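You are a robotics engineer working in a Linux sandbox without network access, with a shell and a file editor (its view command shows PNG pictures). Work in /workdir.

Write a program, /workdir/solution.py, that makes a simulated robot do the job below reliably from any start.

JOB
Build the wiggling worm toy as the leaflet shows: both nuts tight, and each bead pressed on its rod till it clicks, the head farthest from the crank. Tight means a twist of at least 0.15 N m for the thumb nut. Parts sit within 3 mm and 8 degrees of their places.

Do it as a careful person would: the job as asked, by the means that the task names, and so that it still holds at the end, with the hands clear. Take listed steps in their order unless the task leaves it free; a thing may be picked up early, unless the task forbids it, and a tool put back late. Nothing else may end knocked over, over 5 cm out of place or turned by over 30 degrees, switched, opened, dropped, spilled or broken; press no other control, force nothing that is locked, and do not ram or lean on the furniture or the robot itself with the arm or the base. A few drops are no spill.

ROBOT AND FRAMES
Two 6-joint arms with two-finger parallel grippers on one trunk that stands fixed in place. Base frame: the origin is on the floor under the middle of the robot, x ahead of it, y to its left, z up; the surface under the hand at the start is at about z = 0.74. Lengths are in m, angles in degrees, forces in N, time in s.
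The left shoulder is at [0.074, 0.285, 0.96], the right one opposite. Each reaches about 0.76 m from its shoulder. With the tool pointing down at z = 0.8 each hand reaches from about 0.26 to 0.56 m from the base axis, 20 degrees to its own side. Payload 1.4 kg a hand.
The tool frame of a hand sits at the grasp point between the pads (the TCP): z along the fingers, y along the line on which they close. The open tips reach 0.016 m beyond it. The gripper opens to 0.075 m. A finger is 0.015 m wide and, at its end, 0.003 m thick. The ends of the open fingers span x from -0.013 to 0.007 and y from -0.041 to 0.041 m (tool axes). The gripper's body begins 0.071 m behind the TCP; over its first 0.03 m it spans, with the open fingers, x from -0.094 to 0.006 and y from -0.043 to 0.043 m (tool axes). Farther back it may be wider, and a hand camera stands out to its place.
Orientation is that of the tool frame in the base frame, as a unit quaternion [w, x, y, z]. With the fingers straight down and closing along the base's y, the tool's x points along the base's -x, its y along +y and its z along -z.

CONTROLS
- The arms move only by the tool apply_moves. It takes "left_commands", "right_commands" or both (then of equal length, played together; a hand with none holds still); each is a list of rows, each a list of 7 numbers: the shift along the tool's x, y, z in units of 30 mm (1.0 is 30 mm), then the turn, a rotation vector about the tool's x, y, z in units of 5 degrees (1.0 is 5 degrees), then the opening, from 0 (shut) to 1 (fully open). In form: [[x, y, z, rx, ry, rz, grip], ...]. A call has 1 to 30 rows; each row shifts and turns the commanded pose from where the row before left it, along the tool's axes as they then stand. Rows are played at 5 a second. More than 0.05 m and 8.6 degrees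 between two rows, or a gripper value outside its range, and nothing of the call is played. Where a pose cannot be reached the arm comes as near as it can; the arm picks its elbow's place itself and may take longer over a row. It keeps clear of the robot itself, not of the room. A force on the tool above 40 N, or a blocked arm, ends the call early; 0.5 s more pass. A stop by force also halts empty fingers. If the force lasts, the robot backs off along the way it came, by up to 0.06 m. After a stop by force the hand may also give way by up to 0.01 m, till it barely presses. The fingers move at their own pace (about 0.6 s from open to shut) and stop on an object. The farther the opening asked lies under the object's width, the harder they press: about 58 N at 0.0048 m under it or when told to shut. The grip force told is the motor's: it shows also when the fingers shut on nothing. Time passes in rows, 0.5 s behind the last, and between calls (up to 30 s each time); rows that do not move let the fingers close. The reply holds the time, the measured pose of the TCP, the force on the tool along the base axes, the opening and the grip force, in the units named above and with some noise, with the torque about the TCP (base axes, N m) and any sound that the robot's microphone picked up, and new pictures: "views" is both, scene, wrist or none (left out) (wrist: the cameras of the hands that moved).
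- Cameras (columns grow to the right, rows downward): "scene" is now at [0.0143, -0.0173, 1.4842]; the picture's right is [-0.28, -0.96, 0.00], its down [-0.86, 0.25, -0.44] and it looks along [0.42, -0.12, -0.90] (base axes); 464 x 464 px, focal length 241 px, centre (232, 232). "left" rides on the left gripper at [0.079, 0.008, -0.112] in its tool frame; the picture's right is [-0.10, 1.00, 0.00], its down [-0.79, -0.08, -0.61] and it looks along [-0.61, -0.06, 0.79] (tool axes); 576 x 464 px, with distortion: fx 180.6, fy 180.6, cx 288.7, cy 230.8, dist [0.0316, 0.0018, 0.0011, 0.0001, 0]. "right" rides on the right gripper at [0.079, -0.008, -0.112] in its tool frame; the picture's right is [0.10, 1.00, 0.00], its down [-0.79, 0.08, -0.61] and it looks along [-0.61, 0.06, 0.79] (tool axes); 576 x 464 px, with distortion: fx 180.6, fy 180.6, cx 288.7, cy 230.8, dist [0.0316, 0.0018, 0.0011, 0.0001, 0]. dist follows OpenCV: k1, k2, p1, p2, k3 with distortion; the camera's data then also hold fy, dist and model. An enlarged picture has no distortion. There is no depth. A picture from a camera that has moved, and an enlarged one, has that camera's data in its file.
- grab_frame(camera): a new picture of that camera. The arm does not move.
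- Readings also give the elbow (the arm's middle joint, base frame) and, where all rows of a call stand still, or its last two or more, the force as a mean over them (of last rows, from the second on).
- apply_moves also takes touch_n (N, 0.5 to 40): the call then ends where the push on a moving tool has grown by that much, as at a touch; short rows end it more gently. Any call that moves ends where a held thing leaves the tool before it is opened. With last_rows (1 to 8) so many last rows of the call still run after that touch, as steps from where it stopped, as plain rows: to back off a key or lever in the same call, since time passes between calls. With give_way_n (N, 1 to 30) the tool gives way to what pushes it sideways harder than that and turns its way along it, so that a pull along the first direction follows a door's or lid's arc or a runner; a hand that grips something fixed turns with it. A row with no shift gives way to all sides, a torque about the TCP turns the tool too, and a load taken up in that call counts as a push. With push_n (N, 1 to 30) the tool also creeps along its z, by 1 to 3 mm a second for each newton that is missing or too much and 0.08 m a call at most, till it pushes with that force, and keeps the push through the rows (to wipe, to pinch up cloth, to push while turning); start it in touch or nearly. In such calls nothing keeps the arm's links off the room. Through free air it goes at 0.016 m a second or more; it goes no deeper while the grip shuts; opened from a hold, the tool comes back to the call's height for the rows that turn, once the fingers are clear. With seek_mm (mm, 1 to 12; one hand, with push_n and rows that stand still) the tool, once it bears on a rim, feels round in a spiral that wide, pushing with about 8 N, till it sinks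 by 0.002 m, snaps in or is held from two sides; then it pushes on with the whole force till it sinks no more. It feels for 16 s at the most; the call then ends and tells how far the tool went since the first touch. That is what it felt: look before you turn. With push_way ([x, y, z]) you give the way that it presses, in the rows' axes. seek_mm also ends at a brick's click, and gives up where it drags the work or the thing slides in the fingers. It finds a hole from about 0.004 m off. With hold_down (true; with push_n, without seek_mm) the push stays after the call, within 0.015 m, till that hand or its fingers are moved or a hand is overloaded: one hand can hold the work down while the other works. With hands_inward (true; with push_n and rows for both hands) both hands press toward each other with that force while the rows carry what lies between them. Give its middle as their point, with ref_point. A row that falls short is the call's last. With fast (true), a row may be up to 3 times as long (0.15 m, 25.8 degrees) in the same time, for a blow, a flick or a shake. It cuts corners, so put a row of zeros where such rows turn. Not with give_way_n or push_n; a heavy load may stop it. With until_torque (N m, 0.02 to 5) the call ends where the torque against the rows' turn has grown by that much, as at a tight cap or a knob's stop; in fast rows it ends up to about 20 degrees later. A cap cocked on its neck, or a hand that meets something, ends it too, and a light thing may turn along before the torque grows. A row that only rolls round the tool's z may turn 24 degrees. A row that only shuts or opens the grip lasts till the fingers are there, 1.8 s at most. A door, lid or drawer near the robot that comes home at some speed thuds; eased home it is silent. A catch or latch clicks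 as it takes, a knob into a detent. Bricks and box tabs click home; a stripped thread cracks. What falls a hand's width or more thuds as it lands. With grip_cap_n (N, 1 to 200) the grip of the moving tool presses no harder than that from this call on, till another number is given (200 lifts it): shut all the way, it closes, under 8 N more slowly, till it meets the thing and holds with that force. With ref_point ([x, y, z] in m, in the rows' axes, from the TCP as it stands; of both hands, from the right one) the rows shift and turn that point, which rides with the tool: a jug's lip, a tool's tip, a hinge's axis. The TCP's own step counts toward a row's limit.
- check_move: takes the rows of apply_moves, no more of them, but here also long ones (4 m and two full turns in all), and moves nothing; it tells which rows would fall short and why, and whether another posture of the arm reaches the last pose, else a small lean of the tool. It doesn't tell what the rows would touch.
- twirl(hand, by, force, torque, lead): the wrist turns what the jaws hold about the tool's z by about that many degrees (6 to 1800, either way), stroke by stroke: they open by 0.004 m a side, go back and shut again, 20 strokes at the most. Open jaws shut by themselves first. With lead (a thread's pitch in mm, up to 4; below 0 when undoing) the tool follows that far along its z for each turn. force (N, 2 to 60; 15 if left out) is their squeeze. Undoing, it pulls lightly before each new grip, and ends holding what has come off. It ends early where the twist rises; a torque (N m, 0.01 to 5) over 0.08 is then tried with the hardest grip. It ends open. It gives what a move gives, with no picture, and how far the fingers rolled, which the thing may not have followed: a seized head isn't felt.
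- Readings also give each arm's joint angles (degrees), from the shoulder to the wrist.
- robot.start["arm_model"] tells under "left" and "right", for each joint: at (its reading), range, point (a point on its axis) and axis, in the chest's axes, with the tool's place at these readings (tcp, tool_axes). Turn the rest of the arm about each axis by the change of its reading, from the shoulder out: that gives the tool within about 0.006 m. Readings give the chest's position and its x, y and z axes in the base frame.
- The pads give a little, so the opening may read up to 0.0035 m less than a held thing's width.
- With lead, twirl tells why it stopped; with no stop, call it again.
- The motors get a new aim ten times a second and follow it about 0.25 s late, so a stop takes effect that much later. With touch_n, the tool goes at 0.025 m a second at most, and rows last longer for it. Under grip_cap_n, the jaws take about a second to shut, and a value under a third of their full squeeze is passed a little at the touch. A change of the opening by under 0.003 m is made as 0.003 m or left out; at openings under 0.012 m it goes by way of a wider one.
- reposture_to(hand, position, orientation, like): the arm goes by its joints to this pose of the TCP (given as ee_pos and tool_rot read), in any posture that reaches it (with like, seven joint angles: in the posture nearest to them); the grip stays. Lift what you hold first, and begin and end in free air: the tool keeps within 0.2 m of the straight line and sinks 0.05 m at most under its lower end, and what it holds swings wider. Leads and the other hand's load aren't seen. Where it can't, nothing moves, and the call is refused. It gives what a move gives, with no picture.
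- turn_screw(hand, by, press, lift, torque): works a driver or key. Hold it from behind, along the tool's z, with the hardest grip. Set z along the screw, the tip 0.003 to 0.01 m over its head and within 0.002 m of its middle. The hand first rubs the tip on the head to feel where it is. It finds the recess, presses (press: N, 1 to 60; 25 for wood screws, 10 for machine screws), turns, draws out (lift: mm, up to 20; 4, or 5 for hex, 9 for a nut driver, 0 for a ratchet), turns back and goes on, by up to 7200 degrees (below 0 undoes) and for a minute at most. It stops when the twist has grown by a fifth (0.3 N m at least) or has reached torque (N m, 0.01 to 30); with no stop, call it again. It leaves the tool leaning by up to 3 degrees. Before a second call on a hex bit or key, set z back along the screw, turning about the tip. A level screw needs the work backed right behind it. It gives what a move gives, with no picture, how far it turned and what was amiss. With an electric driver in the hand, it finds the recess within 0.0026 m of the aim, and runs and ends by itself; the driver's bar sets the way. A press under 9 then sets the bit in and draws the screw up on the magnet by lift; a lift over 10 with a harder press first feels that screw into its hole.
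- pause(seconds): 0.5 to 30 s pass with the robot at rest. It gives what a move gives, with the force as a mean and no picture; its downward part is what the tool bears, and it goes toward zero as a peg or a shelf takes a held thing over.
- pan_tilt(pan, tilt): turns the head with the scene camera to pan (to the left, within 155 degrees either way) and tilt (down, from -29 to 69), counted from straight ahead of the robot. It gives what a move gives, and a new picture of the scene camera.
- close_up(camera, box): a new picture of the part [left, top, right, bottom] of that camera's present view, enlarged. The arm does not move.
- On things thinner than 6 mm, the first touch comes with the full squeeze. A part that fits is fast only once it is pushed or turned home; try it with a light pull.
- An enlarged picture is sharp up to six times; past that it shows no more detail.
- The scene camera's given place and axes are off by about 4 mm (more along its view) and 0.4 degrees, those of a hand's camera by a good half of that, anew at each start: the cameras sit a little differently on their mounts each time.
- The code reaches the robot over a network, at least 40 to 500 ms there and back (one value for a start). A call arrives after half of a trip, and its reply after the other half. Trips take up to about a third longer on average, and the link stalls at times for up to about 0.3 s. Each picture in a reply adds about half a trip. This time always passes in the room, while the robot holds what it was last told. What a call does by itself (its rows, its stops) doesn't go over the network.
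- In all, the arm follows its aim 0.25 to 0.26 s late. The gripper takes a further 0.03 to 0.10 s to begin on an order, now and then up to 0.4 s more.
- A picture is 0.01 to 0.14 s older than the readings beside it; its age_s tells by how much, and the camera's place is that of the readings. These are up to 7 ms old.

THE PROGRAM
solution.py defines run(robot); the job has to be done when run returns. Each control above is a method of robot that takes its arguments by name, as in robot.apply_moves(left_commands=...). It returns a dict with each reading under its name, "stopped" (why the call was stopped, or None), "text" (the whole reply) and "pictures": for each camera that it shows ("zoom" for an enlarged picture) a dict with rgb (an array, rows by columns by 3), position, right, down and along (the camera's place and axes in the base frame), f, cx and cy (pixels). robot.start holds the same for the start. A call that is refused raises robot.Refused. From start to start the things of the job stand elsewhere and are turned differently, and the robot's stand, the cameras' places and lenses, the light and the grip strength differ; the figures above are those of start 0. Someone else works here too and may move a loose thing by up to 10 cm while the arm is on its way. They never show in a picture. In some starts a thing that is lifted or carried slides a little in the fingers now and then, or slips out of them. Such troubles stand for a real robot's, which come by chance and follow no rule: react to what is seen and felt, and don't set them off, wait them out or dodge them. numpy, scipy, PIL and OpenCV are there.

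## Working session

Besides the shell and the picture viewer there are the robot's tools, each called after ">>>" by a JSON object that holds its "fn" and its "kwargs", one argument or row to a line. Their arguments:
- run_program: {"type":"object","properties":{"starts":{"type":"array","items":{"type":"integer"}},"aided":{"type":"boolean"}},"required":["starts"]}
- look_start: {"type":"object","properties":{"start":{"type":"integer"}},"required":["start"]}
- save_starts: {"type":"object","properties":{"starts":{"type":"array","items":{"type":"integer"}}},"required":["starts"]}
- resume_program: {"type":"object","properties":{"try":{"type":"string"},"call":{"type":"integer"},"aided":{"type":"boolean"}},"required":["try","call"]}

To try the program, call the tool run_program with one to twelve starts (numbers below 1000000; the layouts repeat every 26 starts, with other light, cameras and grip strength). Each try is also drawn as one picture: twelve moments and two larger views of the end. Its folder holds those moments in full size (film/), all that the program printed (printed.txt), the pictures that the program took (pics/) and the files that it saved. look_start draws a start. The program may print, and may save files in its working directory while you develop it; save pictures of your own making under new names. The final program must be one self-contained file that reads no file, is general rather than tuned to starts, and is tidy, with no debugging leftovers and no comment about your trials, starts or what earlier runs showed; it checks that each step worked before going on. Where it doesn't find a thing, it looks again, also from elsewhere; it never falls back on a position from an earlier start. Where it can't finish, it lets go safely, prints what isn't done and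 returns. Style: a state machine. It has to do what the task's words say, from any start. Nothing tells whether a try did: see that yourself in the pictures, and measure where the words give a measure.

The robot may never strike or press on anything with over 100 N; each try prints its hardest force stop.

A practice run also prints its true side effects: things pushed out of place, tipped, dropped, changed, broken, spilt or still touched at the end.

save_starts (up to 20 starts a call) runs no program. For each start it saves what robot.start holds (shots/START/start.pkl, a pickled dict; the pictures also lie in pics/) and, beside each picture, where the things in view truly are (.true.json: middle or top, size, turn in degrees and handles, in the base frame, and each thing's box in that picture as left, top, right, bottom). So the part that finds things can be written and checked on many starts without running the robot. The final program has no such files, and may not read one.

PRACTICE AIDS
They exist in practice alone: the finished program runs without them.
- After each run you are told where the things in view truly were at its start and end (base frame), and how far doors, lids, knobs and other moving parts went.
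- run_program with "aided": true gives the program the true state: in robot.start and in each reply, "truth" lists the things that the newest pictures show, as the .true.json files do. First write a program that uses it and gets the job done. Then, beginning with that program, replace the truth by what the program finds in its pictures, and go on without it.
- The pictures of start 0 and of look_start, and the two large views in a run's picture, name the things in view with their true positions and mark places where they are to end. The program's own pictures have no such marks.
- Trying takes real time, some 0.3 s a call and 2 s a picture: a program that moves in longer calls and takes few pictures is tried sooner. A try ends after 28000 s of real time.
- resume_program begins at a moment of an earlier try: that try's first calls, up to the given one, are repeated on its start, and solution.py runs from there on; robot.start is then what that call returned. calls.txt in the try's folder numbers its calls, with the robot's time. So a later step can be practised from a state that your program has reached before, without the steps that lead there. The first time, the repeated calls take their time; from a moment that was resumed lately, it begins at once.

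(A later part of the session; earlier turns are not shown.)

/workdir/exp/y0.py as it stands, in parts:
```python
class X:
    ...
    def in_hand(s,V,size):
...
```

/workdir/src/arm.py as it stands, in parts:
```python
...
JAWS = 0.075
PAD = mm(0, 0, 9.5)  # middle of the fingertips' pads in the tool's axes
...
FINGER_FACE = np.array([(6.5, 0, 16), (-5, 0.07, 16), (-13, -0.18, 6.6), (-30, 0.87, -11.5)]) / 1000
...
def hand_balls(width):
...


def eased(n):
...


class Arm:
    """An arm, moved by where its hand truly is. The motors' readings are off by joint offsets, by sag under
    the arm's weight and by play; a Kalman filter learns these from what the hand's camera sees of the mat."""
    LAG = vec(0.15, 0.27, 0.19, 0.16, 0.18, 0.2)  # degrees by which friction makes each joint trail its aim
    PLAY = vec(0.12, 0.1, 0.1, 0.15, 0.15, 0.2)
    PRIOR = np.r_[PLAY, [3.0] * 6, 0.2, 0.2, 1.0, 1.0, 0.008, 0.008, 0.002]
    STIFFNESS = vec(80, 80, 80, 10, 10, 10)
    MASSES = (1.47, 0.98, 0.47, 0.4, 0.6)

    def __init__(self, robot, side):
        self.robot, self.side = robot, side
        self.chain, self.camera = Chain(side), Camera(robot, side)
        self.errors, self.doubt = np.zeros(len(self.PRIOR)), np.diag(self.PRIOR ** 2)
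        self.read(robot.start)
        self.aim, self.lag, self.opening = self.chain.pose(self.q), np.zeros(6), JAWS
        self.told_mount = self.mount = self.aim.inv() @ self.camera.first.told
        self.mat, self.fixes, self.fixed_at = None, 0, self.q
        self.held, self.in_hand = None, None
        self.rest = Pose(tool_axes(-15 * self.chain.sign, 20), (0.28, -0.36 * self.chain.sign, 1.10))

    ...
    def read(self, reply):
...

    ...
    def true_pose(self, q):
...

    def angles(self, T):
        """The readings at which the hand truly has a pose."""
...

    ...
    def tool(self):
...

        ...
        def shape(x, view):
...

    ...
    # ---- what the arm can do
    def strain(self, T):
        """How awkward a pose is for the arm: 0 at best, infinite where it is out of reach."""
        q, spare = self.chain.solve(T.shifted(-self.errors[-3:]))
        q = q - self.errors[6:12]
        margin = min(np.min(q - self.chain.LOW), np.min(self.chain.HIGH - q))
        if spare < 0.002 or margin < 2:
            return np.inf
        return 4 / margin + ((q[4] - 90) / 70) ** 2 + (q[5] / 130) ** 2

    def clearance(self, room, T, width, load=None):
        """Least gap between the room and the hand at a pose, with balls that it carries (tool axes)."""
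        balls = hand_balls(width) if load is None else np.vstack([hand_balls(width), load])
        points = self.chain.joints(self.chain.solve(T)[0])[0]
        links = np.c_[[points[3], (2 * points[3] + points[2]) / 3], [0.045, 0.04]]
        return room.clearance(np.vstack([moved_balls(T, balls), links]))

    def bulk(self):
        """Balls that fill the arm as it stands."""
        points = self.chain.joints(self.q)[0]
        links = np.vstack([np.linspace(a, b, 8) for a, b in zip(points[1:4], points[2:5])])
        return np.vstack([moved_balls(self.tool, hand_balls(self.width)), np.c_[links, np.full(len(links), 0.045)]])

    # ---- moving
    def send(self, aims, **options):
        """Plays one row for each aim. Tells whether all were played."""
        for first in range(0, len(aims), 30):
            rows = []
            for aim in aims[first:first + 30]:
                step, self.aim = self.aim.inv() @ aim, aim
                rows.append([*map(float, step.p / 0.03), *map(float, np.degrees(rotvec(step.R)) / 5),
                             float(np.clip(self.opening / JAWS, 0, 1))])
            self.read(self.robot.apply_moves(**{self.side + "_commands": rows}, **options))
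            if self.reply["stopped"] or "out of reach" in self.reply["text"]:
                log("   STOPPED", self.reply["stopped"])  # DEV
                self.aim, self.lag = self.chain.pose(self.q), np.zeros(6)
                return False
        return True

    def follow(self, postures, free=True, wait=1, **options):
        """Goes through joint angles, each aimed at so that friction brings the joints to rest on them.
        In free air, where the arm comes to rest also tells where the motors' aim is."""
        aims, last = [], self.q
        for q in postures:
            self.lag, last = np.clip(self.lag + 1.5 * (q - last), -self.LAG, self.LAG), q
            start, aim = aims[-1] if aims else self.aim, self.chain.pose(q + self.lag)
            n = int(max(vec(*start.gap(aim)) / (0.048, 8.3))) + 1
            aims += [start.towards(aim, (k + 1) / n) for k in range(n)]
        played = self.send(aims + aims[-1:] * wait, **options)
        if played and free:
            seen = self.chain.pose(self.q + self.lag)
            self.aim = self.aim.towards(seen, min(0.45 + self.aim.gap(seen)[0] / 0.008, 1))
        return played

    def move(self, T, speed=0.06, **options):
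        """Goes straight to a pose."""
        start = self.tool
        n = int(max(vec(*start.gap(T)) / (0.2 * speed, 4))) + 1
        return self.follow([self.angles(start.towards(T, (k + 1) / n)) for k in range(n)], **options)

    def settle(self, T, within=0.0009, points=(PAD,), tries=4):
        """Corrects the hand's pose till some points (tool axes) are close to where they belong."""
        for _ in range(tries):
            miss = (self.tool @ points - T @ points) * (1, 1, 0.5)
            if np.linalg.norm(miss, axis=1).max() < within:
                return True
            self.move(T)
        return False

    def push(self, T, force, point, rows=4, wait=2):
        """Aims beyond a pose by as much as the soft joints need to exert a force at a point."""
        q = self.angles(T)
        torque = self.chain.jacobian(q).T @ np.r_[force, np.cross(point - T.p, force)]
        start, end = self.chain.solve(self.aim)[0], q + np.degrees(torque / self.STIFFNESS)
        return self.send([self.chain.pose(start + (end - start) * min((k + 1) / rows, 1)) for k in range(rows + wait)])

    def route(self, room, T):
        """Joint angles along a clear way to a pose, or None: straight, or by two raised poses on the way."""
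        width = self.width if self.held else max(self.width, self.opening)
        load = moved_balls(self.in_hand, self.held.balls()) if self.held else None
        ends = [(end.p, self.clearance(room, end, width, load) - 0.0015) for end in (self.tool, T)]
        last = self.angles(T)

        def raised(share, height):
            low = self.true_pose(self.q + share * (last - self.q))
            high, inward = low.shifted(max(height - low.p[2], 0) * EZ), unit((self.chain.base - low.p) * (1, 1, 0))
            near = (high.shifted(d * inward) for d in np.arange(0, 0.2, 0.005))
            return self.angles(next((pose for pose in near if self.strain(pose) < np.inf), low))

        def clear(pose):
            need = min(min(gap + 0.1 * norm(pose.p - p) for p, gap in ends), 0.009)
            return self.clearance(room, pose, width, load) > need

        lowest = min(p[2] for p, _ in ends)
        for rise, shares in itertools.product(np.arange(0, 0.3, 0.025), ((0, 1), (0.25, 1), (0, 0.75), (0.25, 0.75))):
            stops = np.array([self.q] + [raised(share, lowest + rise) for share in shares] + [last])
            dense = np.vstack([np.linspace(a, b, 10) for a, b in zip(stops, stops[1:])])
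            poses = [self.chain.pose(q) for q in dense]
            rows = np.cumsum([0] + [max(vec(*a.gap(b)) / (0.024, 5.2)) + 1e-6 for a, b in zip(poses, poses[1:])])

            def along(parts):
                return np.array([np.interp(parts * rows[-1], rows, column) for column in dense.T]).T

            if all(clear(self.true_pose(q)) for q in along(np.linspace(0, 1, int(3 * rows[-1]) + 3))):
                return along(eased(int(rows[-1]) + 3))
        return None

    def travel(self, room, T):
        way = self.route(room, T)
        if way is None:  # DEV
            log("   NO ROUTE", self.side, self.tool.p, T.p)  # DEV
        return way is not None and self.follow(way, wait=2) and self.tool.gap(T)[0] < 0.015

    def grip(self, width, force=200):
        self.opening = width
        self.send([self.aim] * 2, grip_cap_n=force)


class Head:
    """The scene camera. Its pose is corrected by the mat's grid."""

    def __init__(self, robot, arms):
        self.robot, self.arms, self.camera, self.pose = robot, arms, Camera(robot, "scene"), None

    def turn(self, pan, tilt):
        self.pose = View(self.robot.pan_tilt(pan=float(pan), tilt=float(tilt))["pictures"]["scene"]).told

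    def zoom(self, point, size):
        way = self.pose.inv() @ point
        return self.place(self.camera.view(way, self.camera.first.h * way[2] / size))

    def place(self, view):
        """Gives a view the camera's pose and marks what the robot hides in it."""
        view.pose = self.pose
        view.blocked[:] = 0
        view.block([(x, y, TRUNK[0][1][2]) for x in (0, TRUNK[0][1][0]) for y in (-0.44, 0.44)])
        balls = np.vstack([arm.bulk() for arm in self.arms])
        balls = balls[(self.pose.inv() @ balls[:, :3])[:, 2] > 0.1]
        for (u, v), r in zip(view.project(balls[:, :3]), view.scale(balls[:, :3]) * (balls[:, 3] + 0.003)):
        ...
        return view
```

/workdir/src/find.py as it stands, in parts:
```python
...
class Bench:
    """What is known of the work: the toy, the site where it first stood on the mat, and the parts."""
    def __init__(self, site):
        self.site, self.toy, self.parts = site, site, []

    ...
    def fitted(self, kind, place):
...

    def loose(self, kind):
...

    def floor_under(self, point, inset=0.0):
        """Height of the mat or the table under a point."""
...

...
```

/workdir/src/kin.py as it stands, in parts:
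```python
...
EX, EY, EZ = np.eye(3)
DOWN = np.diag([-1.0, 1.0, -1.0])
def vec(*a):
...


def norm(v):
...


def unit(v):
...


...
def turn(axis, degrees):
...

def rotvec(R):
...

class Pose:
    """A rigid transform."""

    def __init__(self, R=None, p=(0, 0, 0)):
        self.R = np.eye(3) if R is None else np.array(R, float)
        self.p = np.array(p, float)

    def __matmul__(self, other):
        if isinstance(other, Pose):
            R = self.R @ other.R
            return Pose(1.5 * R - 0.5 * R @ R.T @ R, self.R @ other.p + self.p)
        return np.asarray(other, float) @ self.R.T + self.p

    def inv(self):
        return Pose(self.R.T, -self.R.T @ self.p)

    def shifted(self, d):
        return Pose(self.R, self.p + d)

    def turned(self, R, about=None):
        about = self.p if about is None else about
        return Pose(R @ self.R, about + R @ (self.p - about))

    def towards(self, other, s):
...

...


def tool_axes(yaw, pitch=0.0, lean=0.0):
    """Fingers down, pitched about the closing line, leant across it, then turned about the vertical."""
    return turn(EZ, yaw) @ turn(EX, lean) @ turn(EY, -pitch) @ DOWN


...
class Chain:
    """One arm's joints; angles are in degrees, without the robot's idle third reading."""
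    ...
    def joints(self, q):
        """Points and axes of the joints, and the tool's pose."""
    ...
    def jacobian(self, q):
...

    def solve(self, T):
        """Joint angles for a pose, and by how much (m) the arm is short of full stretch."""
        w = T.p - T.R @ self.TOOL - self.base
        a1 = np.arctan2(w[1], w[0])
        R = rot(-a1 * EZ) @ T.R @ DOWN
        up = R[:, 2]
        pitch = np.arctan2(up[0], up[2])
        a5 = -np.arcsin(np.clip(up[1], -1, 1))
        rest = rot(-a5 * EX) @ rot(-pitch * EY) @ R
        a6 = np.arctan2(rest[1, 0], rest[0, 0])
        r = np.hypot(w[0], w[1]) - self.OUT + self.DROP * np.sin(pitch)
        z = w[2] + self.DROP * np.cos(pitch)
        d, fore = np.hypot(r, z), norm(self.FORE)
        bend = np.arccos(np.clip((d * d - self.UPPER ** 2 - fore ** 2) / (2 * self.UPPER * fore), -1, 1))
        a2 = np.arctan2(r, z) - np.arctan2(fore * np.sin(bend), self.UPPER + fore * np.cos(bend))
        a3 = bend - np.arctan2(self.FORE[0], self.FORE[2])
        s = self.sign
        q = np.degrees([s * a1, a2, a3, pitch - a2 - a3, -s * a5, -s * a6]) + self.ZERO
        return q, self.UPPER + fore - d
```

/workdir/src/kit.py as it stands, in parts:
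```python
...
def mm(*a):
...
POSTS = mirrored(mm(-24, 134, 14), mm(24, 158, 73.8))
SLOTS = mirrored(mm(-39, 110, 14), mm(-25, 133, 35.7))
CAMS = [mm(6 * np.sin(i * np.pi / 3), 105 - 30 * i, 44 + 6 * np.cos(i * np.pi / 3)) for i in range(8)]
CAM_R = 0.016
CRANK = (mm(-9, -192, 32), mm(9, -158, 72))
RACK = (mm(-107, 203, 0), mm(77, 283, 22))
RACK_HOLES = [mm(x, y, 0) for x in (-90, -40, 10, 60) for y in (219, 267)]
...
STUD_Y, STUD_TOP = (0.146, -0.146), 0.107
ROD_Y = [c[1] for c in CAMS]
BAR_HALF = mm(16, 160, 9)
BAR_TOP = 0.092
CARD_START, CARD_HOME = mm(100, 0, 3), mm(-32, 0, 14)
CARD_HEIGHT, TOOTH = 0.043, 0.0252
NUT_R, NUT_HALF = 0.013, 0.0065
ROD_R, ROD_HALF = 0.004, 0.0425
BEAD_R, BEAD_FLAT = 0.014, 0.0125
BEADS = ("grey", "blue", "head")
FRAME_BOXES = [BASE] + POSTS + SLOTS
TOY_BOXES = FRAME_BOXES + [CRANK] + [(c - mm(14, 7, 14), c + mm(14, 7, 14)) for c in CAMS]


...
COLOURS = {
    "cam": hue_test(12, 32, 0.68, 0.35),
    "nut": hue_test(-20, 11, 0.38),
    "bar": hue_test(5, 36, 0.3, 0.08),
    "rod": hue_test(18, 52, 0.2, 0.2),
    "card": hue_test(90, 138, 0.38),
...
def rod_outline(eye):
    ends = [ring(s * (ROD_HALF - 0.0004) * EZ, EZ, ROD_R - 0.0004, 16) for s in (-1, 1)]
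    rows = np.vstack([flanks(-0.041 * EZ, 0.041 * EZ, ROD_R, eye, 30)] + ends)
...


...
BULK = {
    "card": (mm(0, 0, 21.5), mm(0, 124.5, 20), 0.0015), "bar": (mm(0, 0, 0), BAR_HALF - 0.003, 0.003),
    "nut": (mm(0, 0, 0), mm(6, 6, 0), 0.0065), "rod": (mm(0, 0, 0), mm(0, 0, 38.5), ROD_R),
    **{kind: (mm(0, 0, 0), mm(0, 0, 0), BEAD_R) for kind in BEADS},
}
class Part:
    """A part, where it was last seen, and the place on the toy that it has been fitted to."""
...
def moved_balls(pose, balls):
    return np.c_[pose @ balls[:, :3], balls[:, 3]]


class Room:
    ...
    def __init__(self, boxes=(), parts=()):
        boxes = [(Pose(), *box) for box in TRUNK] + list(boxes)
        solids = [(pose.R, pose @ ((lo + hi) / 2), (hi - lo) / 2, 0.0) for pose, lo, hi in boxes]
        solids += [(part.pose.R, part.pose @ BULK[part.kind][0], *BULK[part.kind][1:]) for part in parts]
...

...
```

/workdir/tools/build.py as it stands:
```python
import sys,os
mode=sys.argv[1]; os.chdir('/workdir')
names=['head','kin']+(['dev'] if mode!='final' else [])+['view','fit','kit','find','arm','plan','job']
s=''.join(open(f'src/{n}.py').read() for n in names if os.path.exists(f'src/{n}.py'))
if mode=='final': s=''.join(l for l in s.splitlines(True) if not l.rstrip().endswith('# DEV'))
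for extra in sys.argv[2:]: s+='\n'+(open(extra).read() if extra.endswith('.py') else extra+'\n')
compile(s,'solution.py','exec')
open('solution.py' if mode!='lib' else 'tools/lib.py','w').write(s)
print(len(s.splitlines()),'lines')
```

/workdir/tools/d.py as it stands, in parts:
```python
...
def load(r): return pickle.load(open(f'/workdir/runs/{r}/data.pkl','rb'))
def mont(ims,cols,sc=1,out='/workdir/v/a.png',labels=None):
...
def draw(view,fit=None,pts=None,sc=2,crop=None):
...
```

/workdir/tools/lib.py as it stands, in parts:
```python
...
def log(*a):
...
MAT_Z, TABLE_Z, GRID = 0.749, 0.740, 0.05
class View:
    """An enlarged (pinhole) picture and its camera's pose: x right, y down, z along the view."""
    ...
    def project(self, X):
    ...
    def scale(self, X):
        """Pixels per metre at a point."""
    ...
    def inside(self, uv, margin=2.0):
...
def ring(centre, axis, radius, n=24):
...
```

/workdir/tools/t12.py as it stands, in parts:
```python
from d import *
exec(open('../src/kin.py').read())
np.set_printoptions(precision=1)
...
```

View /workdir/v/a.png

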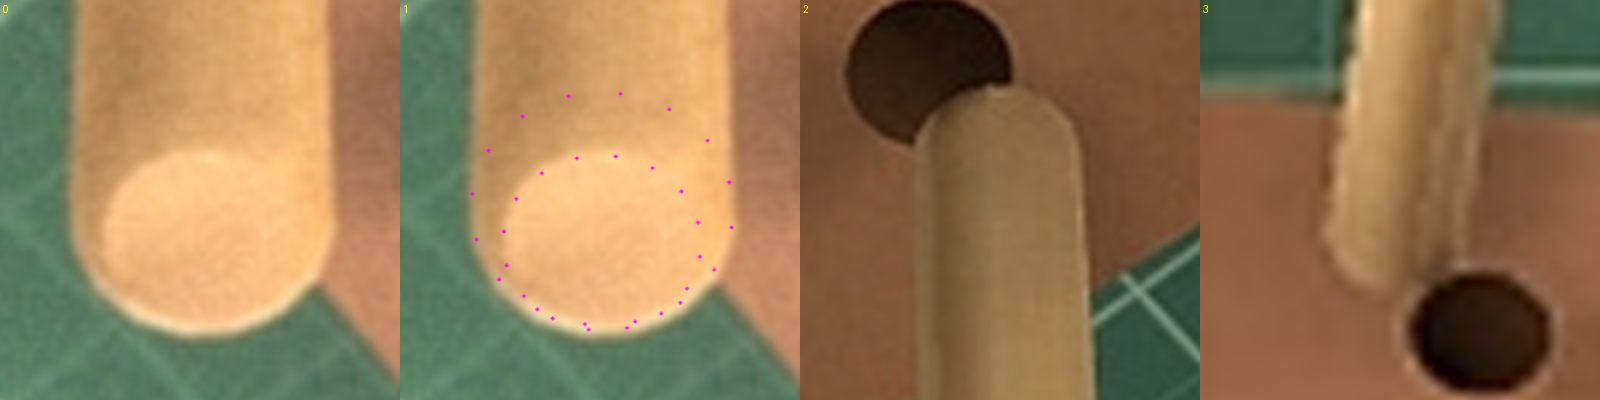

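```bash
cd /workdir && cat >> tools/v.py <<'EOF'
from d import load
import json
SITES=pickle.load(open('/workdir/tools/sites.pkl','rb'))
def survey(s):
    out=[]
    for d in load(f'007_start{s}'):
        if d['tag'] in('finger',''): continue
        v=View(d); v.pose=Pose(*d['pose']); v.tag=d['tag']; out.append(v)
    return out
def truth(s):
    T={}
    for f in glob.glob(f'/workdir/shots/{s}/pics/*.true.json'):
        J=json.load(open(f)); J=J if isinstance(J,list) else J.get('things',J)
        for t in J: T[t['name'],tuple(t['centre'])]=t
    return list(T.values())
EOF
cat > tools/t.py <<'EOF'
from v import *
print(type(SITES),SITES[0])
ims=[];L=[]
for s in (0,1,4,6,7,8,9,11,13,17,18,20):
    V=survey(s); h=[t for t in truth(s) if t['name']=='head bead']
    if not h: continue
    c=np.array(h[0]['centre']); ok=[v for v in V if v.inside(v.project(c),20) and COLOURS['head'](v)[tuple(v.project(c).astype(int)[::-1])]]
    for v in sorted(ok,key=lambda v:-v.scale(c))[:2]:
        sc=60/(v.scale(c)*.014); ims.append(draw(v,sc=sc,crop=(c,85))); L.append(f"{s} {v.tag} t{h[0].get('tilt')} y{h[0]['yaw']}")
mont(ims,8,1,labels=L)
EOF
python3 tools/t.py | cut -c1-900
```

```text
<class 'list'> (0, (array([[-0.17, -0.88,  0.43],
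       [-0.98,  0.16, -0.07],
       [-0.01, -0.44, -0.9 ]]), array([ 0.02, -0.02,  1.48])), (array([[ 1., -0.,  0.],
       [ 0.,  1.,  0.],
       [ 0.,  0.,  1.]]), array([ 0.36, -0.07,  0.75])))
```

View /workdir/v/a.png

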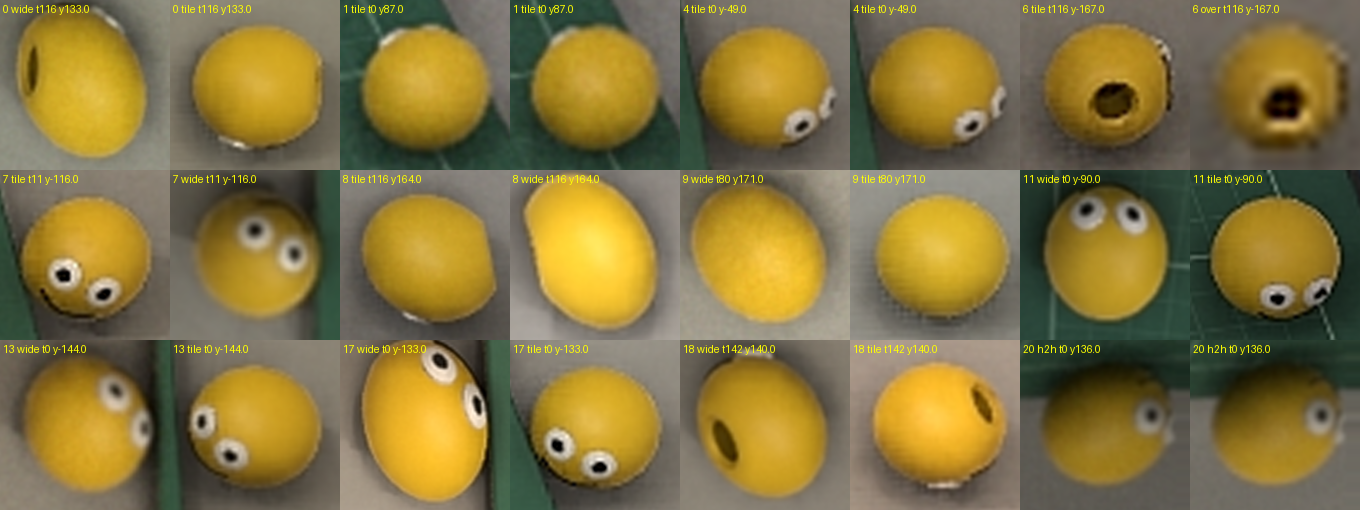

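```bash
cd /workdir && cp -r src src_old && python3 - <<'EOF'
s=open('src/kin.py').read()
a=s.index('class Pose:'); b=s.index('    def shifted')
s=s[:a]+'''class Pose:
    """A rigid transform, or an array of them."""

    def __init__(self, R=None, p=(0, 0, 0)):
        self.R = np.eye(3) if R is None else np.array(R, float)
        self.p = np.array(p, float)

    def __matmul__(self, other):
        if isinstance(other, Pose):
            R = self.R @ other.R
            return Pose(1.5 * R - 0.5 * R @ R.swapaxes(-1, -2) @ R, (self.R @ other.p[..., None])[..., 0] + self.p)
        other = np.asarray(other, float)
        return other @ self.R.swapaxes(-1, -2) + (self.p if other.ndim == 1 else self.p[..., None, :])

    def __getitem__(self, index):
        return Pose(self.R[index], self.p[index])

    def inv(self):
        back = self.R.swapaxes(-1, -2)
        return Pose(back, -(back @ self.p[..., None])[..., 0])

'''+s[b:]
s=s.replace('''def tool_axes(yaw, pitch=0.0, lean=0.0):
    """Fingers down, pitched about the closing line, leant across it, then turned about the vertical."""
    return turn(EZ, yaw) @ turn(EX, lean) @ turn(EY, -pitch) @ DOWN
''','''def stacked(poses):
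    poses = list(poses)
    return Pose(np.reshape([pose.R for pose in poses], (-1, 3, 3)), np.reshape([pose.p for pose in poses], (-1, 3)))


def heading(pose):
    """By how many degrees a pose is turned about the vertical."""
    return float(np.degrees(np.arctan2(pose.R[1, 0], pose.R[0, 0])))


def tool_axes(yaw, pitch):
    """Fingers down, pitched about the closing line, then turned about the vertical."""
    return turn(EZ, yaw) @ turn(EY, -pitch) @ DOWN
''')
a=s.index('    def solve')
s=s[:a]+'''    def solve(self, T):
        """Joint angles for a pose, and by how much (m) the arm is short of full stretch."""
        x, y, z = (T.p - T.R @ self.TOOL - self.base).T
        a1 = np.arctan2(y, x)
        hand = (T.R @ DOWN).T
        ahead, left = (np.cos(a) * hand[:, 0] + np.sin(a) * hand[:, 1] for a in (a1, a1 + np.pi / 2))
        pitch = np.arctan2(ahead[2], hand[2, 2])
        a5, a6 = -np.arcsin(np.clip(left[2], -1, 1)), np.arctan2(left[0], left[1])
        r, z = np.hypot(x, y) - self.OUT + self.DROP * np.sin(pitch), z + self.DROP * np.cos(pitch)
        d, fore = np.hypot(r, z), norm(self.FORE)
        bend = np.arccos(np.clip((d * d - self.UPPER ** 2 - fore ** 2) / (2 * self.UPPER * fore), -1, 1))
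        a2 = np.arctan2(r, z) - np.arctan2(fore * np.sin(bend), self.UPPER + fore * np.cos(bend))
        a3 = bend - np.arctan2(self.FORE[0], self.FORE[2])
        s = self.sign
        return np.degrees([s * a1, a2, a3, pitch - a2 - a3, -s * a5, -s * a6]).T + self.ZERO, self.UPPER + fore - d

    def forearm(self, q):
        """Balls (x, y, z, radius) that fill the lower half of the forearm."""
        a1, a2, a3 = np.radians(q - self.ZERO).T[:3]
        slant, balls = a2 + a3 + np.arctan2(self.FORE[0], self.FORE[2]), []
        for length in norm(self.FORE) * vec(1, 0.8, 0.6):
            r = self.OUT + self.UPPER * np.sin(a2) + length * np.sin(slant)
            z = self.UPPER * np.cos(a2) + length * np.cos(slant)
            balls.append(np.stack([r * np.cos(a1), self.sign * r * np.sin(a1), z, 0 * z + 0.042], -1))
        return np.stack(balls, -2) + np.r_[self.base, 0]
'''
open('src/kin.py','w').write(s)

s=open('src/kit.py').read()
s=s.replace('''CAMS = [mm(6 * np.sin(i * np.pi / 3), 105 - 30 * i, 44 + 6 * np.cos(i * np.pi / 3)) for i in range(8)]
CAM_R = 0.016
''','''ROD_Y = list(mm(*range(105, -106, -30)))
SHAFT_Z, CAM_R, CAM_HALF, CAM_THROW = 0.044, 0.016, 0.007, 0.006
CAMSHAFT = (mm(-20, -112, 24), mm(20, 112, 64))
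''').replace("ROD_Y = [c[1] for c in CAMS]\n","").replace("CRANK = (mm(-9, -192, 32), mm(9, -158, 72))","CRANK = (mm(-24, -192, 20), mm(24, -158, 72))")
s=s.replace("TOY_BOXES = FRAME_BOXES + [CRANK] + [(c - mm(14, 7, 14), c + mm(14, 7, 14)) for c in CAMS]\n","""TOY_BOXES = FRAME_BOXES + [CRANK, CAMSHAFT]


def cam_middles(phase):
    a = phase + np.arange(8) * np.pi / 3
    return np.c_[CAM_THROW * np.sin(a), ROD_Y, SHAFT_Z + CAM_THROW * np.cos(a)]
""")
s=s.replace("ring(s * (ROD_HALF - 0.0004) * EZ, EZ, ROD_R - 0.0004, 16)","ring(s * (ROD_HALF - 0.00065) * EZ, EZ, ROD_R - 0.0001, 16)")
s=s.replace('''    return np.c_[pose @ balls[:, :3], balls[:, 3]]
''','''    middles = pose @ balls[:, :3]
    return np.concatenate([middles, np.broadcast_to(balls[:, 3:], middles[..., :1].shape)], -1)
''')
a=s.index('        solids = [(pose.R')
s=s[:a]+'''        self.solids = [(pose.R, pose @ ((lo + hi) / 2), (hi - lo) / 2, 0.0) for pose, lo, hi in boxes]
        self.solids += [(part.pose.R, part.pose @ BULK[part.kind][0], *BULK[part.kind][1:]) for part in parts]

    def clearance(self, balls, enough=0.02):
        """For each set of balls its least gap to the room."""
        def gaps(points, R, middle, half, radius):
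            d = np.abs((points - middle) @ R) - half
            return np.linalg.norm(np.maximum(d, 0), axis=-1) + np.minimum(d.max(-1), 0) - radius

        points, radii = balls[..., :3], balls[..., 3]
        least = np.full(len(balls), enough)
        low, high = points.min(0, initial=9), points.max(0, initial=-9)
        middles, spreads = (low + high) / 2, np.linalg.norm(high - low, axis=1) / 2 + radii.max(0, initial=0)
        for solid in self.solids:
            near = gaps(middles, *solid) < spreads + enough
            if near.any():
                least = np.minimum(least, (gaps(points[:, near], *solid) - radii[:, near]).min(1))
        return least
'''
open('src/kit.py','w').write(s)

s=open('src/arm.py').read()
a=s.index('    def strain'); b=s.index('    def bulk')
s=s[:a]+'''    def strain(self, T):
        """How awkward poses are for the arm: 0 at best, infinite where they are out of reach."""
        q, spare = self.chain.solve(T.shifted(-self.errors[-3:]))
        q = q - self.errors[6:12]
        margin = np.minimum(q - self.chain.LOW, self.chain.HIGH - q).min(-1)
        cost = 4 / np.maximum(margin, 2) + ((q[..., 4] - 90) / 70) ** 2 + (q[..., 5] / 130) ** 2
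        return np.where((spare > 0.002) & (margin > 2), cost + 0.003 / np.maximum(spare, 0.002), np.inf)

    def clearance(self, room, T, width, load=np.empty((0, 4))):
        """Least gaps between the room and the arm at poses, with balls that it carries (tool axes)."""
        hand = moved_balls(T, np.vstack([hand_balls(width), load]))
        return room.clearance(np.concatenate([hand, self.chain.forearm(self.chain.solve(T)[0])], 1))

    def effort(self, room, T, width, rise):
        """How awkward and how cramped it is to come down to poses from a rise above them."""
        marks = np.round(np.c_[T.R.reshape(-1, 9) * 200, T.p * 2000] + 0.13) @ np.sqrt(np.arange(12) + np.pi)
        _, first, back = np.unique(marks.round(6), return_index=True, return_inverse=True)
        T = T[first]
        cost, gap = (self.strain(T) + self.strain(T.shifted(rise * EZ))) / 2, np.full(len(first), 0.02)
        for h in (0, 0.003, rise / 2, rise):
            live = np.isfinite(cost) & (gap > 0.002)
            gap[live] = np.minimum(gap[live], self.clearance(room, T[live].shifted(h * EZ), width) + 0.002 * (h == 0))
        return np.where(gap > 0.002, cost + 0.003 / np.maximum(gap, 0.002), np.inf)[back]

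'''+s[b:]
a=s.index('    # ---- moving'); b=s.index('class Head')
s=s[:a]+'''    # ---- moving
    def send(self, aims, **options):
        """Plays one row for each aim. Tells whether all were played."""
        for first in range(0, len(aims), 30):
            rows = []
            for aim in aims[first:first + 30]:
                step, self.aim = self.aim.inv() @ aim, aim
                rows.append([*map(float, step.p / 0.03), *map(float, np.degrees(rotvec(step.R)) / 5),
                             float(np.clip(self.opening / JAWS, 0, 1))])
            self.read(self.robot.apply_moves(**{self.side + "_commands": rows}, **options))
            self.sounds += str(self.reply.get("heard", ""))
            stopped = self.reply["stopped"] or "out of reach" in self.reply["text"]
            if stopped:
                self.aim, self.lag, self.strive = self.chain.pose(self.q), np.zeros(6), np.zeros(6)
            if self.held and self.width < 0.6 * THICKNESS[self.held.kind]:
                raise Slipped
            if stopped:
                return False
        return True

    def follow(self, postures, free=True, wait=1, strive=np.zeros(6), **options):
        """Goes through joint angles, each aimed at so that friction brings the joints to rest on them, and
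        by strive beyond. In free air, where the arm comes to rest also tells where the motors' aim is."""
        aims, last, before = [], self.q, self.strive
        for k, q in enumerate(postures):
            self.lag, last = np.clip(self.lag + 1.5 * (q - last), -self.LAG, self.LAG), q
            self.strive = before + (strive - before) * min((k + 1) / min(len(postures), 4), 1)
            start, aim = aims[-1] if aims else self.aim, self.chain.pose(q + self.lag + self.strive)
            n = int(max(vec(*start.gap(aim)) / (0.048, 8.3))) + 1
            aims += [start.towards(aim, (i + 1) / n) for i in range(n)]
        played = self.send(aims + aims[-1:] * wait, **options)
        if played and free:
            seen = self.chain.pose(self.q + self.lag)
            self.aim = self.aim.towards(seen, min(0.45 + self.aim.gap(seen)[0] / 0.008, 1))
        return played

    def move(self, T, speed=0.06, **options):
        """Goes straight to a pose."""
        start = self.tool
        n = int(max(vec(*start.gap(T)) / (0.2 * speed, 4))) + 1
        return self.follow([self.angles(start.towards(T, (k + 1) / n)) for k in range(n)], **options)

    def settle(self, T, within=0.0009, points=(PAD,), tries=4):
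        """Corrects the hand's pose till some points (tool axes) are close to where they belong."""
        for _ in range(tries):
            miss = (self.tool @ points - T @ points) * (1, 1, 0.5)
            if np.linalg.norm(miss, axis=1).max() < within:
                return
            self.move(T)

    def push(self, poses, force, point=PAD, wait=2, **options):
        """Goes through poses, aiming beyond them by as much as the soft joints need to bear down with a
        force at a point (tool axes)."""
        postures = [self.angles(T) for T in poses]
        torque = self.chain.jacobian(postures[-1]).T @ np.r_[-force * EZ, np.cross(poses[-1].R @ point, -force * EZ)]
        return self.follow(postures, False, wait, np.degrees(torque / self.STIFFNESS), **options)

    def route(self, room, T):
        """Joint angles along a clear way to a pose, or None: straight, or by two raised poses on the way."""
        width = self.width if self.held else max(self.width, self.opening)
        load = moved_balls(self.in_hand, self.held.balls()) if self.held else np.empty((0, 4))
        ends, last = stacked([self.tool, T]), self.angles(T)
        at_ends = self.clearance(room, ends, width, load) - 0.0015

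        def raised(share, height):
            low = self.true_pose(self.q + share * (last - self.q))
            high, inward = low.shifted(max(height - low.p[2], 0) * EZ), unit((self.chain.base - low.p) * (1, 1, 0))
            near = (high.shifted(d * inward) for d in np.arange(0, 0.2, 0.005))
            return self.angles(next((pose for pose in near if self.strain(pose) < np.inf), low))

        for rise, shares in itertools.product(np.arange(0, 0.3, 0.025), ((0, 1), (0.25, 1), (0, 0.75), (0.25, 0.75))):
            stops = np.array([self.q] + [raised(share, ends.p[:, 2].min() + rise) for share in shares] + [last])
            dense = np.vstack([np.linspace(a, b, 10) for a, b in zip(stops, stops[1:])])
            poses = [self.chain.pose(q) for q in dense]
            rows = np.cumsum([0] + [max(vec(*a.gap(b)) / (0.024, 5.2)) + 1e-6 for a, b in zip(poses, poses[1:])])

            def along(parts):
                return np.array([np.interp(parts * rows[-1], rows, column) for column in dense.T]).T

            way = stacked(self.true_pose(q) for q in along(np.linspace(0, 1, int(3 * rows[-1]) + 3)))
            need = np.min(at_ends + 0.1 * np.linalg.norm(way.p[:, None] - ends.p, axis=2), 1, initial=0.009)
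            if np.all(self.clearance(room, way, width, load) > need):
                return along(eased(int(rows[-1]) + 3))
        return None

    def travel(self, room, T):
        """Goes to a pose by a clear way."""
        for _ in range(2):
            way = self.route(room, T)
            if way is None:
                log("   NO ROUTE", self.side, self.tool.p, T.p)  # DEV
                break
            if self.follow(way, wait=2) and self.tool.gap(T)[0] < 0.015:
                return
        raise Hindered(f"the {self.side} arm can't get where it has to")

    def grip(self, width, force=200):
        self.opening = width
        self.send([self.aim] * 2, grip_cap_n=force)


'''+s[b:]
s=s.replace('''class Arm:
''','''class Slipped(Exception):
    """The held part has left the fingers."""


class Hindered(Exception):
    """A step can't go on as planned."""


class Arm:
''')
s=s.replace('''        self.aim, self.lag, self.opening = self.chain.pose(self.q), np.zeros(6), JAWS
''','''        self.aim, self.lag, self.strive, self.opening = self.chain.pose(self.q), np.zeros(6), np.zeros(6), JAWS
''').replace("self.held, self.in_hand = None, None\n","self.held, self.in_hand, self.sounds = None, None, \"\"\n")
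open('src/arm.py','w').write(s)
s=open('src/kit.py').read()
s=s.replace('''FRAME_BOXES =''','''THICKNESS = {"card": 0.003, "bar": 0.018, "nut": 0.025, "rod": 2 * ROD_R, **{kind: 2 * BEAD_R for kind in BEADS}}
FRAME_BOXES =''',1).replace("BEAD_R, BEAD_FLAT = 0.014, 0.0125","BEAD_R, BEAD_FLAT, BEAD_SEAT = 0.014, 0.0125, 0.004")
open('src/kit.py','w').write(s)
s=open('src/find.py').read()
s=s.replace("self.site, self.toy, self.parts = site, site, []","self.site, self.toy, self.phase, self.parts = site, site, 0.0, []")
s=s.replace('''    def floor_under''','''    def home(self, kind, place):
        """Where a part belongs, and how far above that it first meets what takes it."""
        if kind in BEADS:
            top = self.fitted("rod", place).pose @ (ROD_HALF * EZ)
            return Pose(self.toy.R, top - BEAD_SEAT * EZ), BEAD_FLAT + BEAD_SEAT
        if kind == "rod":
            x, y, z = cam_middles(self.phase)[place]
            z += np.sqrt(CAM_R ** 2 - max(abs(x) - 0.003, 0) ** 2)
            point, entry = vec(0, y, z + ROD_HALF), BAR_TOP - z
        elif kind == "nut":
            point, entry = vec(0, STUD_Y[place], BAR_TOP + NUT_HALF), STUD_TOP - BAR_TOP
        elif kind == "bar":
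            point, entry = (BAR_TOP - BAR_HALF[2]) * EZ, STUD_TOP - POSTS[0][1][2]
        else:
            point, entry = CARD_HOME, SLOTS[0][1][2] - CARD_HOME[2]
        return self.toy @ Pose(None, point), entry

    def floor_under''')
open('src/find.py','w').write(s)
EOF
cat > src/plan.py <<'EOF'


# ---------------------------------------------------------------- choosing a grip
Grips = collections.namedtuple("Grips", "tools in_hand width costs")
Plan = collections.namedtuple("Plan", "arm tool in_hand width goal cost")
ROUND = [turn(EZ, a) for a in range(0, 360, 15)]
LIFT = 0.032
STAND_OFF = {"card": 0.012, "bar": 0.012, "nut": 0.012, "rod": 0.012, **{kind: 0.022 for kind in BEADS}}


def holds(part):
    """Where a part may be pinched, in its own axes: thickness, and a list of (point, closing line, cost)."""
    up = part.pose.R[2]
    if part.kind == "card":
        return 0.003, [(vec(0, k * TOOTH, 0.026), s * EX, 0.4 * abs(k)) for k in range(-2, 3) for s in (1, -1)]
    if part.kind == "bar":
        way = EX if abs(up[2]) > abs(up[0]) else EZ
        return 2 * BAR_HALF @ way, [(0.015 * k * EY, s * way, 0.5 * abs(k)) for k in range(-2, 3) for s in (1, -1)]
    if part.kind == "nut":
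        return 0.025, [(0 * EZ, R[:, 0], 0.0) for R in ROUND[1::2]]
    if part.kind == "rod" and abs(up[2]) > 0.9:
        return 2 * ROD_R, [(0.025 * np.sign(up[2]) * EZ, R[:, 0], 0.0) for R in ROUND]
    if part.kind == "rod":
        return 2 * ROD_R, [(z * EZ, s * unit(np.cross(up, EZ)), 0.0) for z in mm(20, -20) for s in (1, -1)]
    ways = [(part.pose.R.T @ R @ turn(EY, lean)[:, 0], abs(lean) / 15) for R in ROUND for lean in (0, 10, -10, 20, -20)]
    return 2 * BEAD_R, [(0 * EZ, way, cost + abs(way[2])) for way, cost in ways if abs(way[2]) < 0.65]


def grips(bench, part):
    """All poses of a hand that take a part; the fingertips stay just off the mat."""
    width, places = holds(part)
    pitches = np.arange(-32, 70, 6)
    pitched = stacked(Pose(turn(EY, -pitch)) @ Pose(None, -PAD) for pitch in pitches)
    leans = {"card": (0, 5, 10, 15, 20, -5, -10, -15, -20), "bar": (0, 6, -6)}.get(part.kind, (0,))
    level, gripped, costs = [], [], []
    for (point, way, cost), lean in itertools.product(places, leans):
        pose = part.pose @ Pose().turned(turn(EY, lean), mm(0, 0, 5))
        y = pose.R @ way
        if abs(y[2]) < 0.6:
            z = unit(y[2] * y - EZ)
            level.append(Pose(np.c_[np.cross(y, z), y, z], pose @ point))
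            gripped.append(pose)
            costs.append(cost + abs(lean) / 5)
    i, k = np.indices((len(level), len(pitches))).reshape(2, -1)
    tools = stacked(level)[i] @ pitched[k]
    tips = tools @ [(x, s * (width / 2 + 0.005), z) for x, _, z in FINGER_FACE for s in (1, -1)]
    rise = np.max(bench.floor_under(tips, -0.003) - tips[..., 2] + 0.0015, 1, initial=0)
    tools, keep = tools.shifted(np.outer(rise, EZ)), rise < 0.0065
    costs = np.array(costs)[i] + ((pitches[k] - 22) / 35) ** 2
    return Grips(tools[keep], (tools.inv() @ stacked(gripped)[i])[keep], width, costs[keep])


def crossed(arm, room, poses, in_hand, width, rise):
    """Efforts of holding a part at each of some poses (columns) in each of some grips (rows)."""
    tools = poses[None] @ in_hand.inv()[:, None]
    return arm.effort(room, Pose(tools.R.reshape(-1, 3, 3), tools.p.reshape(-1, 3)), width, rise).reshape(tools.p.shape[:2])


def best_plan(arms, bench, part, goals, extra, rise):
    """The easiest way to bring a part down on one of some goals, each with an extra cost, or None."""
    room, options, best = bench.room(part), grips(bench, part), None
    for arm in arms:
        taking = options.costs + arm.effort(room, options.tools, options.width + 0.012, LIFT)
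        live = np.nonzero(np.isfinite(taking))[0]
        costs = taking[live, None] + extra + crossed(arm, room, goals, options.in_hand[live], options.width + 0.003, rise)
        if costs.min(initial=np.inf) < (best.cost if best else np.inf):
            i, k = np.unravel_index(np.argmin(costs), costs.shape)
            best = Plan(arm, options.tools[live[i]], options.in_hand[live[i]], options.width, goals[k], costs[i, k])
    return best


def homes(bench, part, place):
    """The poses in which a part is right at its place, and from how far above the hand comes."""
    home, entry = bench.home(part.kind, place)
    spins = ROUND if part.kind in ("nut", "rod", "grey", "blue") else ROUND[:1]
    if part.kind in ("nut", "rod", "bar") and abs(part.pose.R[2, 2]) < 0.6:
        spins = spins + [R @ DOWN for R in spins]
    return home @ stacked(map(Pose, spins)), entry + STAND_OFF[part.kind]


def direct_plan(arms, bench, part, place):
    goals, rise = homes(bench, part, place)
    return best_plan(arms, bench, part, goals, 0.0, rise)
EOF
python3 tools/build.py lib
cat >> tools/v.py <<'EOF'
def fake_arms():
    A=[]
    for side in('left','right'):
        a=Arm.__new__(Arm); a.side=side; a.chain=Chain(side); a.errors=np.zeros(19); A.append(a)
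    return A
def describe(p):
    if not p: return '-'
    G=p.goal@p.in_hand.inv(); f=lambda T:np.degrees(np.arcsin(-T.R[2,0]))
    return f"{p.arm.side[0]}{p.cost:.1f}/{f(G):.0f}"+(f"l{np.degrees(np.arcsin(abs(p.tool.R[2,1]))):.0f}" if abs(p.tool.R[2,1])>.03 else '')
EOF
cat > tools/t.py <<'EOF'
from v import *
ch=Chain('left'); q=vec(20,30,100,20,70,40); print(ch.solve(ch.pose(q))[0],ch.forearm(q)[0],ch.joints(q)[0][3])
A=fake_arms()
for s in (0,15,14,2,1,4,13,12,9,18,21):
    T=truth(s); card=[t for t in T if t['name']=='grass card'][0]; b=Bench(Pose(None,vec(card['centre'][0]-.1,card['centre'][1],MAT_Z)))
    b.parts=[Part('card',b.site@Pose(None,CARD_START))]+[Part('rod',b.site@Pose(None,h+ROD_HALF*EZ)) for h in RACK_HOLES]
    for t in T:
        k={'guide bar':'bar','thumb nut':'nut'}.get(t['name'])
        if k: b.parts.append(Part(k,Pose(turn(EY,-t.get('tilt',0))@turn(EZ,t['yaw']+90),t['centre'])))
    out=[]; t0=time.time()
    for kind,place in [('card',0),('bar',0),('nut',0),('nut',1)]+[('rod',i) for i in range(7,-1,-1)]+[('grey',i) for i in(1,3,5,7)]+[('blue',i) for i in (2,4,6)]+[('head',0)]:
        if kind in BEADS: b.parts.append(Part(kind,b.site@Pose(None,mm(-60,-260,12.5))))
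        if not b.loose(kind): continue
        part=b.loose(kind)[0]; p=direct_plan(A,b,part,place); out.append(f"{kind[0]}{place}:{describe(p)}")
        part.pose,part.place=b.home(kind,place)[0],place
    print(s,b.site.p[:2],' '.join(out),round(time.time()-t0,1))
EOF
python3 tools/t.py
```

```text
1341 lines
[ 20.  30. 100.  20.  70.  40.] [0.42 0.17 1.08 0.04] [0.42 0.17 1.08]
0 [ 0.36 -0.06] c0:- b0:l2.6/22l6 n0:l1.7/22 n1:r3.4/-20 r7:r0.6/22 r6:r0.8/28 r5:r0.7/22 r4:l0.9/22 r3:l0.7/22 r2:l0.7/22 r1:l0.6/22 r0:l0.6/22 g1:r1.2/16 g3:r1.1/10 g5:r1.1/10 g7:r1.2/10 b2:r1.4/16 b4:r1.3/10 b6:r1.3/10 h0:r1.6/16 2.8
15 [0.41 0.04] c0:- b0:r1.5/22 n0:l1.7/22 n1:r1.7/28 r7:l0.8/22 r6:l0.8/22 r5:l0.7/22 r4:l0.7/22 r3:l0.6/22 r2:l0.6/22 r1:l0.6/22 r0:l0.6/22 g1:r1.2/28 g3:r1.1/22 g5:r1.0/22 g7:r1.1/22 b2:r1.3/28 b4:r1.3/22 b6:r1.2/22 h0:l1.6/34 3.0
14 [ 0.41 -0.11] c0:- b0:r2.9/-2 n0:r4.1/-40l13 n1:r1.8/22 r7:r0.6/22 r6:r0.7/22 r5:r0.7/22 r4:r0.8/28 r3:r0.7/28 r2:l0.7/28 r1:l0.6/28 r0:l0.6/22 g1:r1.0/22 g3:r1.1/16 g5:r1.0/16 g7:r1.2/16 b2:r1.3/16 b4:r1.3/16 b6:r1.3/16 h0:r1.7/16 2.8
2 [ 0.46 -0.06] c0:- b0:l1.7/28 n0:l2.5/-25 n1:r2.9/-2 r7:r0.6/28 r6:r0.8/34 r5:r0.8/34 r4:l0.8/34 r3:l0.7/28 r2:l0.7/28 r1:l0.6/28 r0:l0.6/28 g1:r1.1/28 g3:r1.1/22 g5:r1.1/22 g7:r1.1/22 b2:r1.3/28 b4:r1.3/16 b6:r1.3/22 h0:r1.8/28 2.3
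1 [ 0.51 -0.11] c0:- b0:r2.7/4 n0:r1.8/34 n1:r2.4/10l26 r7:r0.6/28 r6:r0.8/34 r5:r0.8/34 r4:r1.0/40 r3:l1.0/40 r2:l0.9/34 r1:l0.8/34 r0:l0.7/34 g1:r1.1/28 g3:r1.1/22 g5:r1.1/22 g7:r1.2/22 b2:r1.5/28 b4:r1.5/22 b6:r1.4/22 h0:r2.0/28 2.0
4 [0.51 0.04] c0:- b0:l2.3/28l23 n0:l1.6/28 n1:r1.7/28 r7:l0.9/34 r6:l0.8/34 r5:l0.8/34 r4:l0.7/28 r3:l0.7/28 r2:l0.6/28 r1:l0.6/28 r0:l0.6/28 g1:r1.5/40 g3:r1.3/34 g5:r1.2/28 g7:r1.1/28 b2:r1.8/40 b4:r1.9/34 b6:r1.4/28 h0:l2.2/46 2.0
13 [0.51 0.09] c0:- b0:l1.9/22 n0:l1.7/22 n1:r1.7/28 r7:l0.7/34 r6:l0.7/28 r5:l0.7/28 r4:l0.7/28 r3:l0.6/28 r2:l0.6/28 r1:l0.6/28 r0:l0.6/28 g1:l1.5/34 g3:l1.5/34 g5:r1.3/34 g7:r1.1/28 b2:l2.0/34 b4:l1.7/34 b6:r1.5/34 h0:l1.9/34 2.2
12 [ 0.51 -0.06] c0:- b0:r1.9/22 n0:l1.9/34 n1:r1.7/28 r7:r0.7/34 r6:r1.0/40 r5:r1.0/40 r4:l0.9/40 r3:l0.8/34 r2:l0.7/34 r1:l0.7/34 r0:l0.7/28 g1:r1.2/34 g3:r1.1/28 g5:r1.1/22 g7:r1.1/28 b2:r1.5/34 b4:r1.5/22 b6:r1.4/22 h0:r2.2/34 2.0
9 [ 0.56 -0.06] c0:- b0:r3.7/40 n0:l1.7/34 n1:r2.1/18l26 r7:r0.9/40 r6:r1.2/46 r5:r1.2/46 r4:l1.2/46 r3:l1.0/40 r2:l0.9/40 r1:l0.9/40 r0:l0.8/34 g1:r1.4/40 g3:r1.3/34 g5:r1.3/28 g7:r1.2/28 b2:r2.0/40 b4:r2.2/34 b6:r1.7/28 h0:r3.2/40 1.7
18 [ 0.56 -0.01] c0:- b0:r4.1/46 n0:l1.8/40 n1:r2.3/-19l11 r7:r1.2/46 r6:l1.2/46 r5:l1.1/40 r4:l1.0/40 r3:l0.9/34 r2:l0.8/34 r1:l0.8/34 r0:l0.7/34 g1:r1.6/46 g3:r1.5/34 g5:r1.4/34 g7:r1.2/28 b2:r2.2/40 b4:r2.8/40 b6:r1.7/34 h0:r3.6/45l10 1.6
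21 [ 0.51 -0.06] c0:- b0:r1.9/22 n0:l2.5/15l32 n1:r1.8/34 r7:r0.7/34 r6:r1.0/40 r5:r1.0/40 r4:l0.9/40 r3:l0.8/34 r2:l0.7/34 r1:l0.7/34 r0:l0.7/28 g1:r1.2/34 g3:r1.1/28 g5:r1.1/22 g7:r1.1/28 b2:r1.5/34 b4:r1.5/22 b6:r1.4/22 h0:r2.2/34 2.1
```

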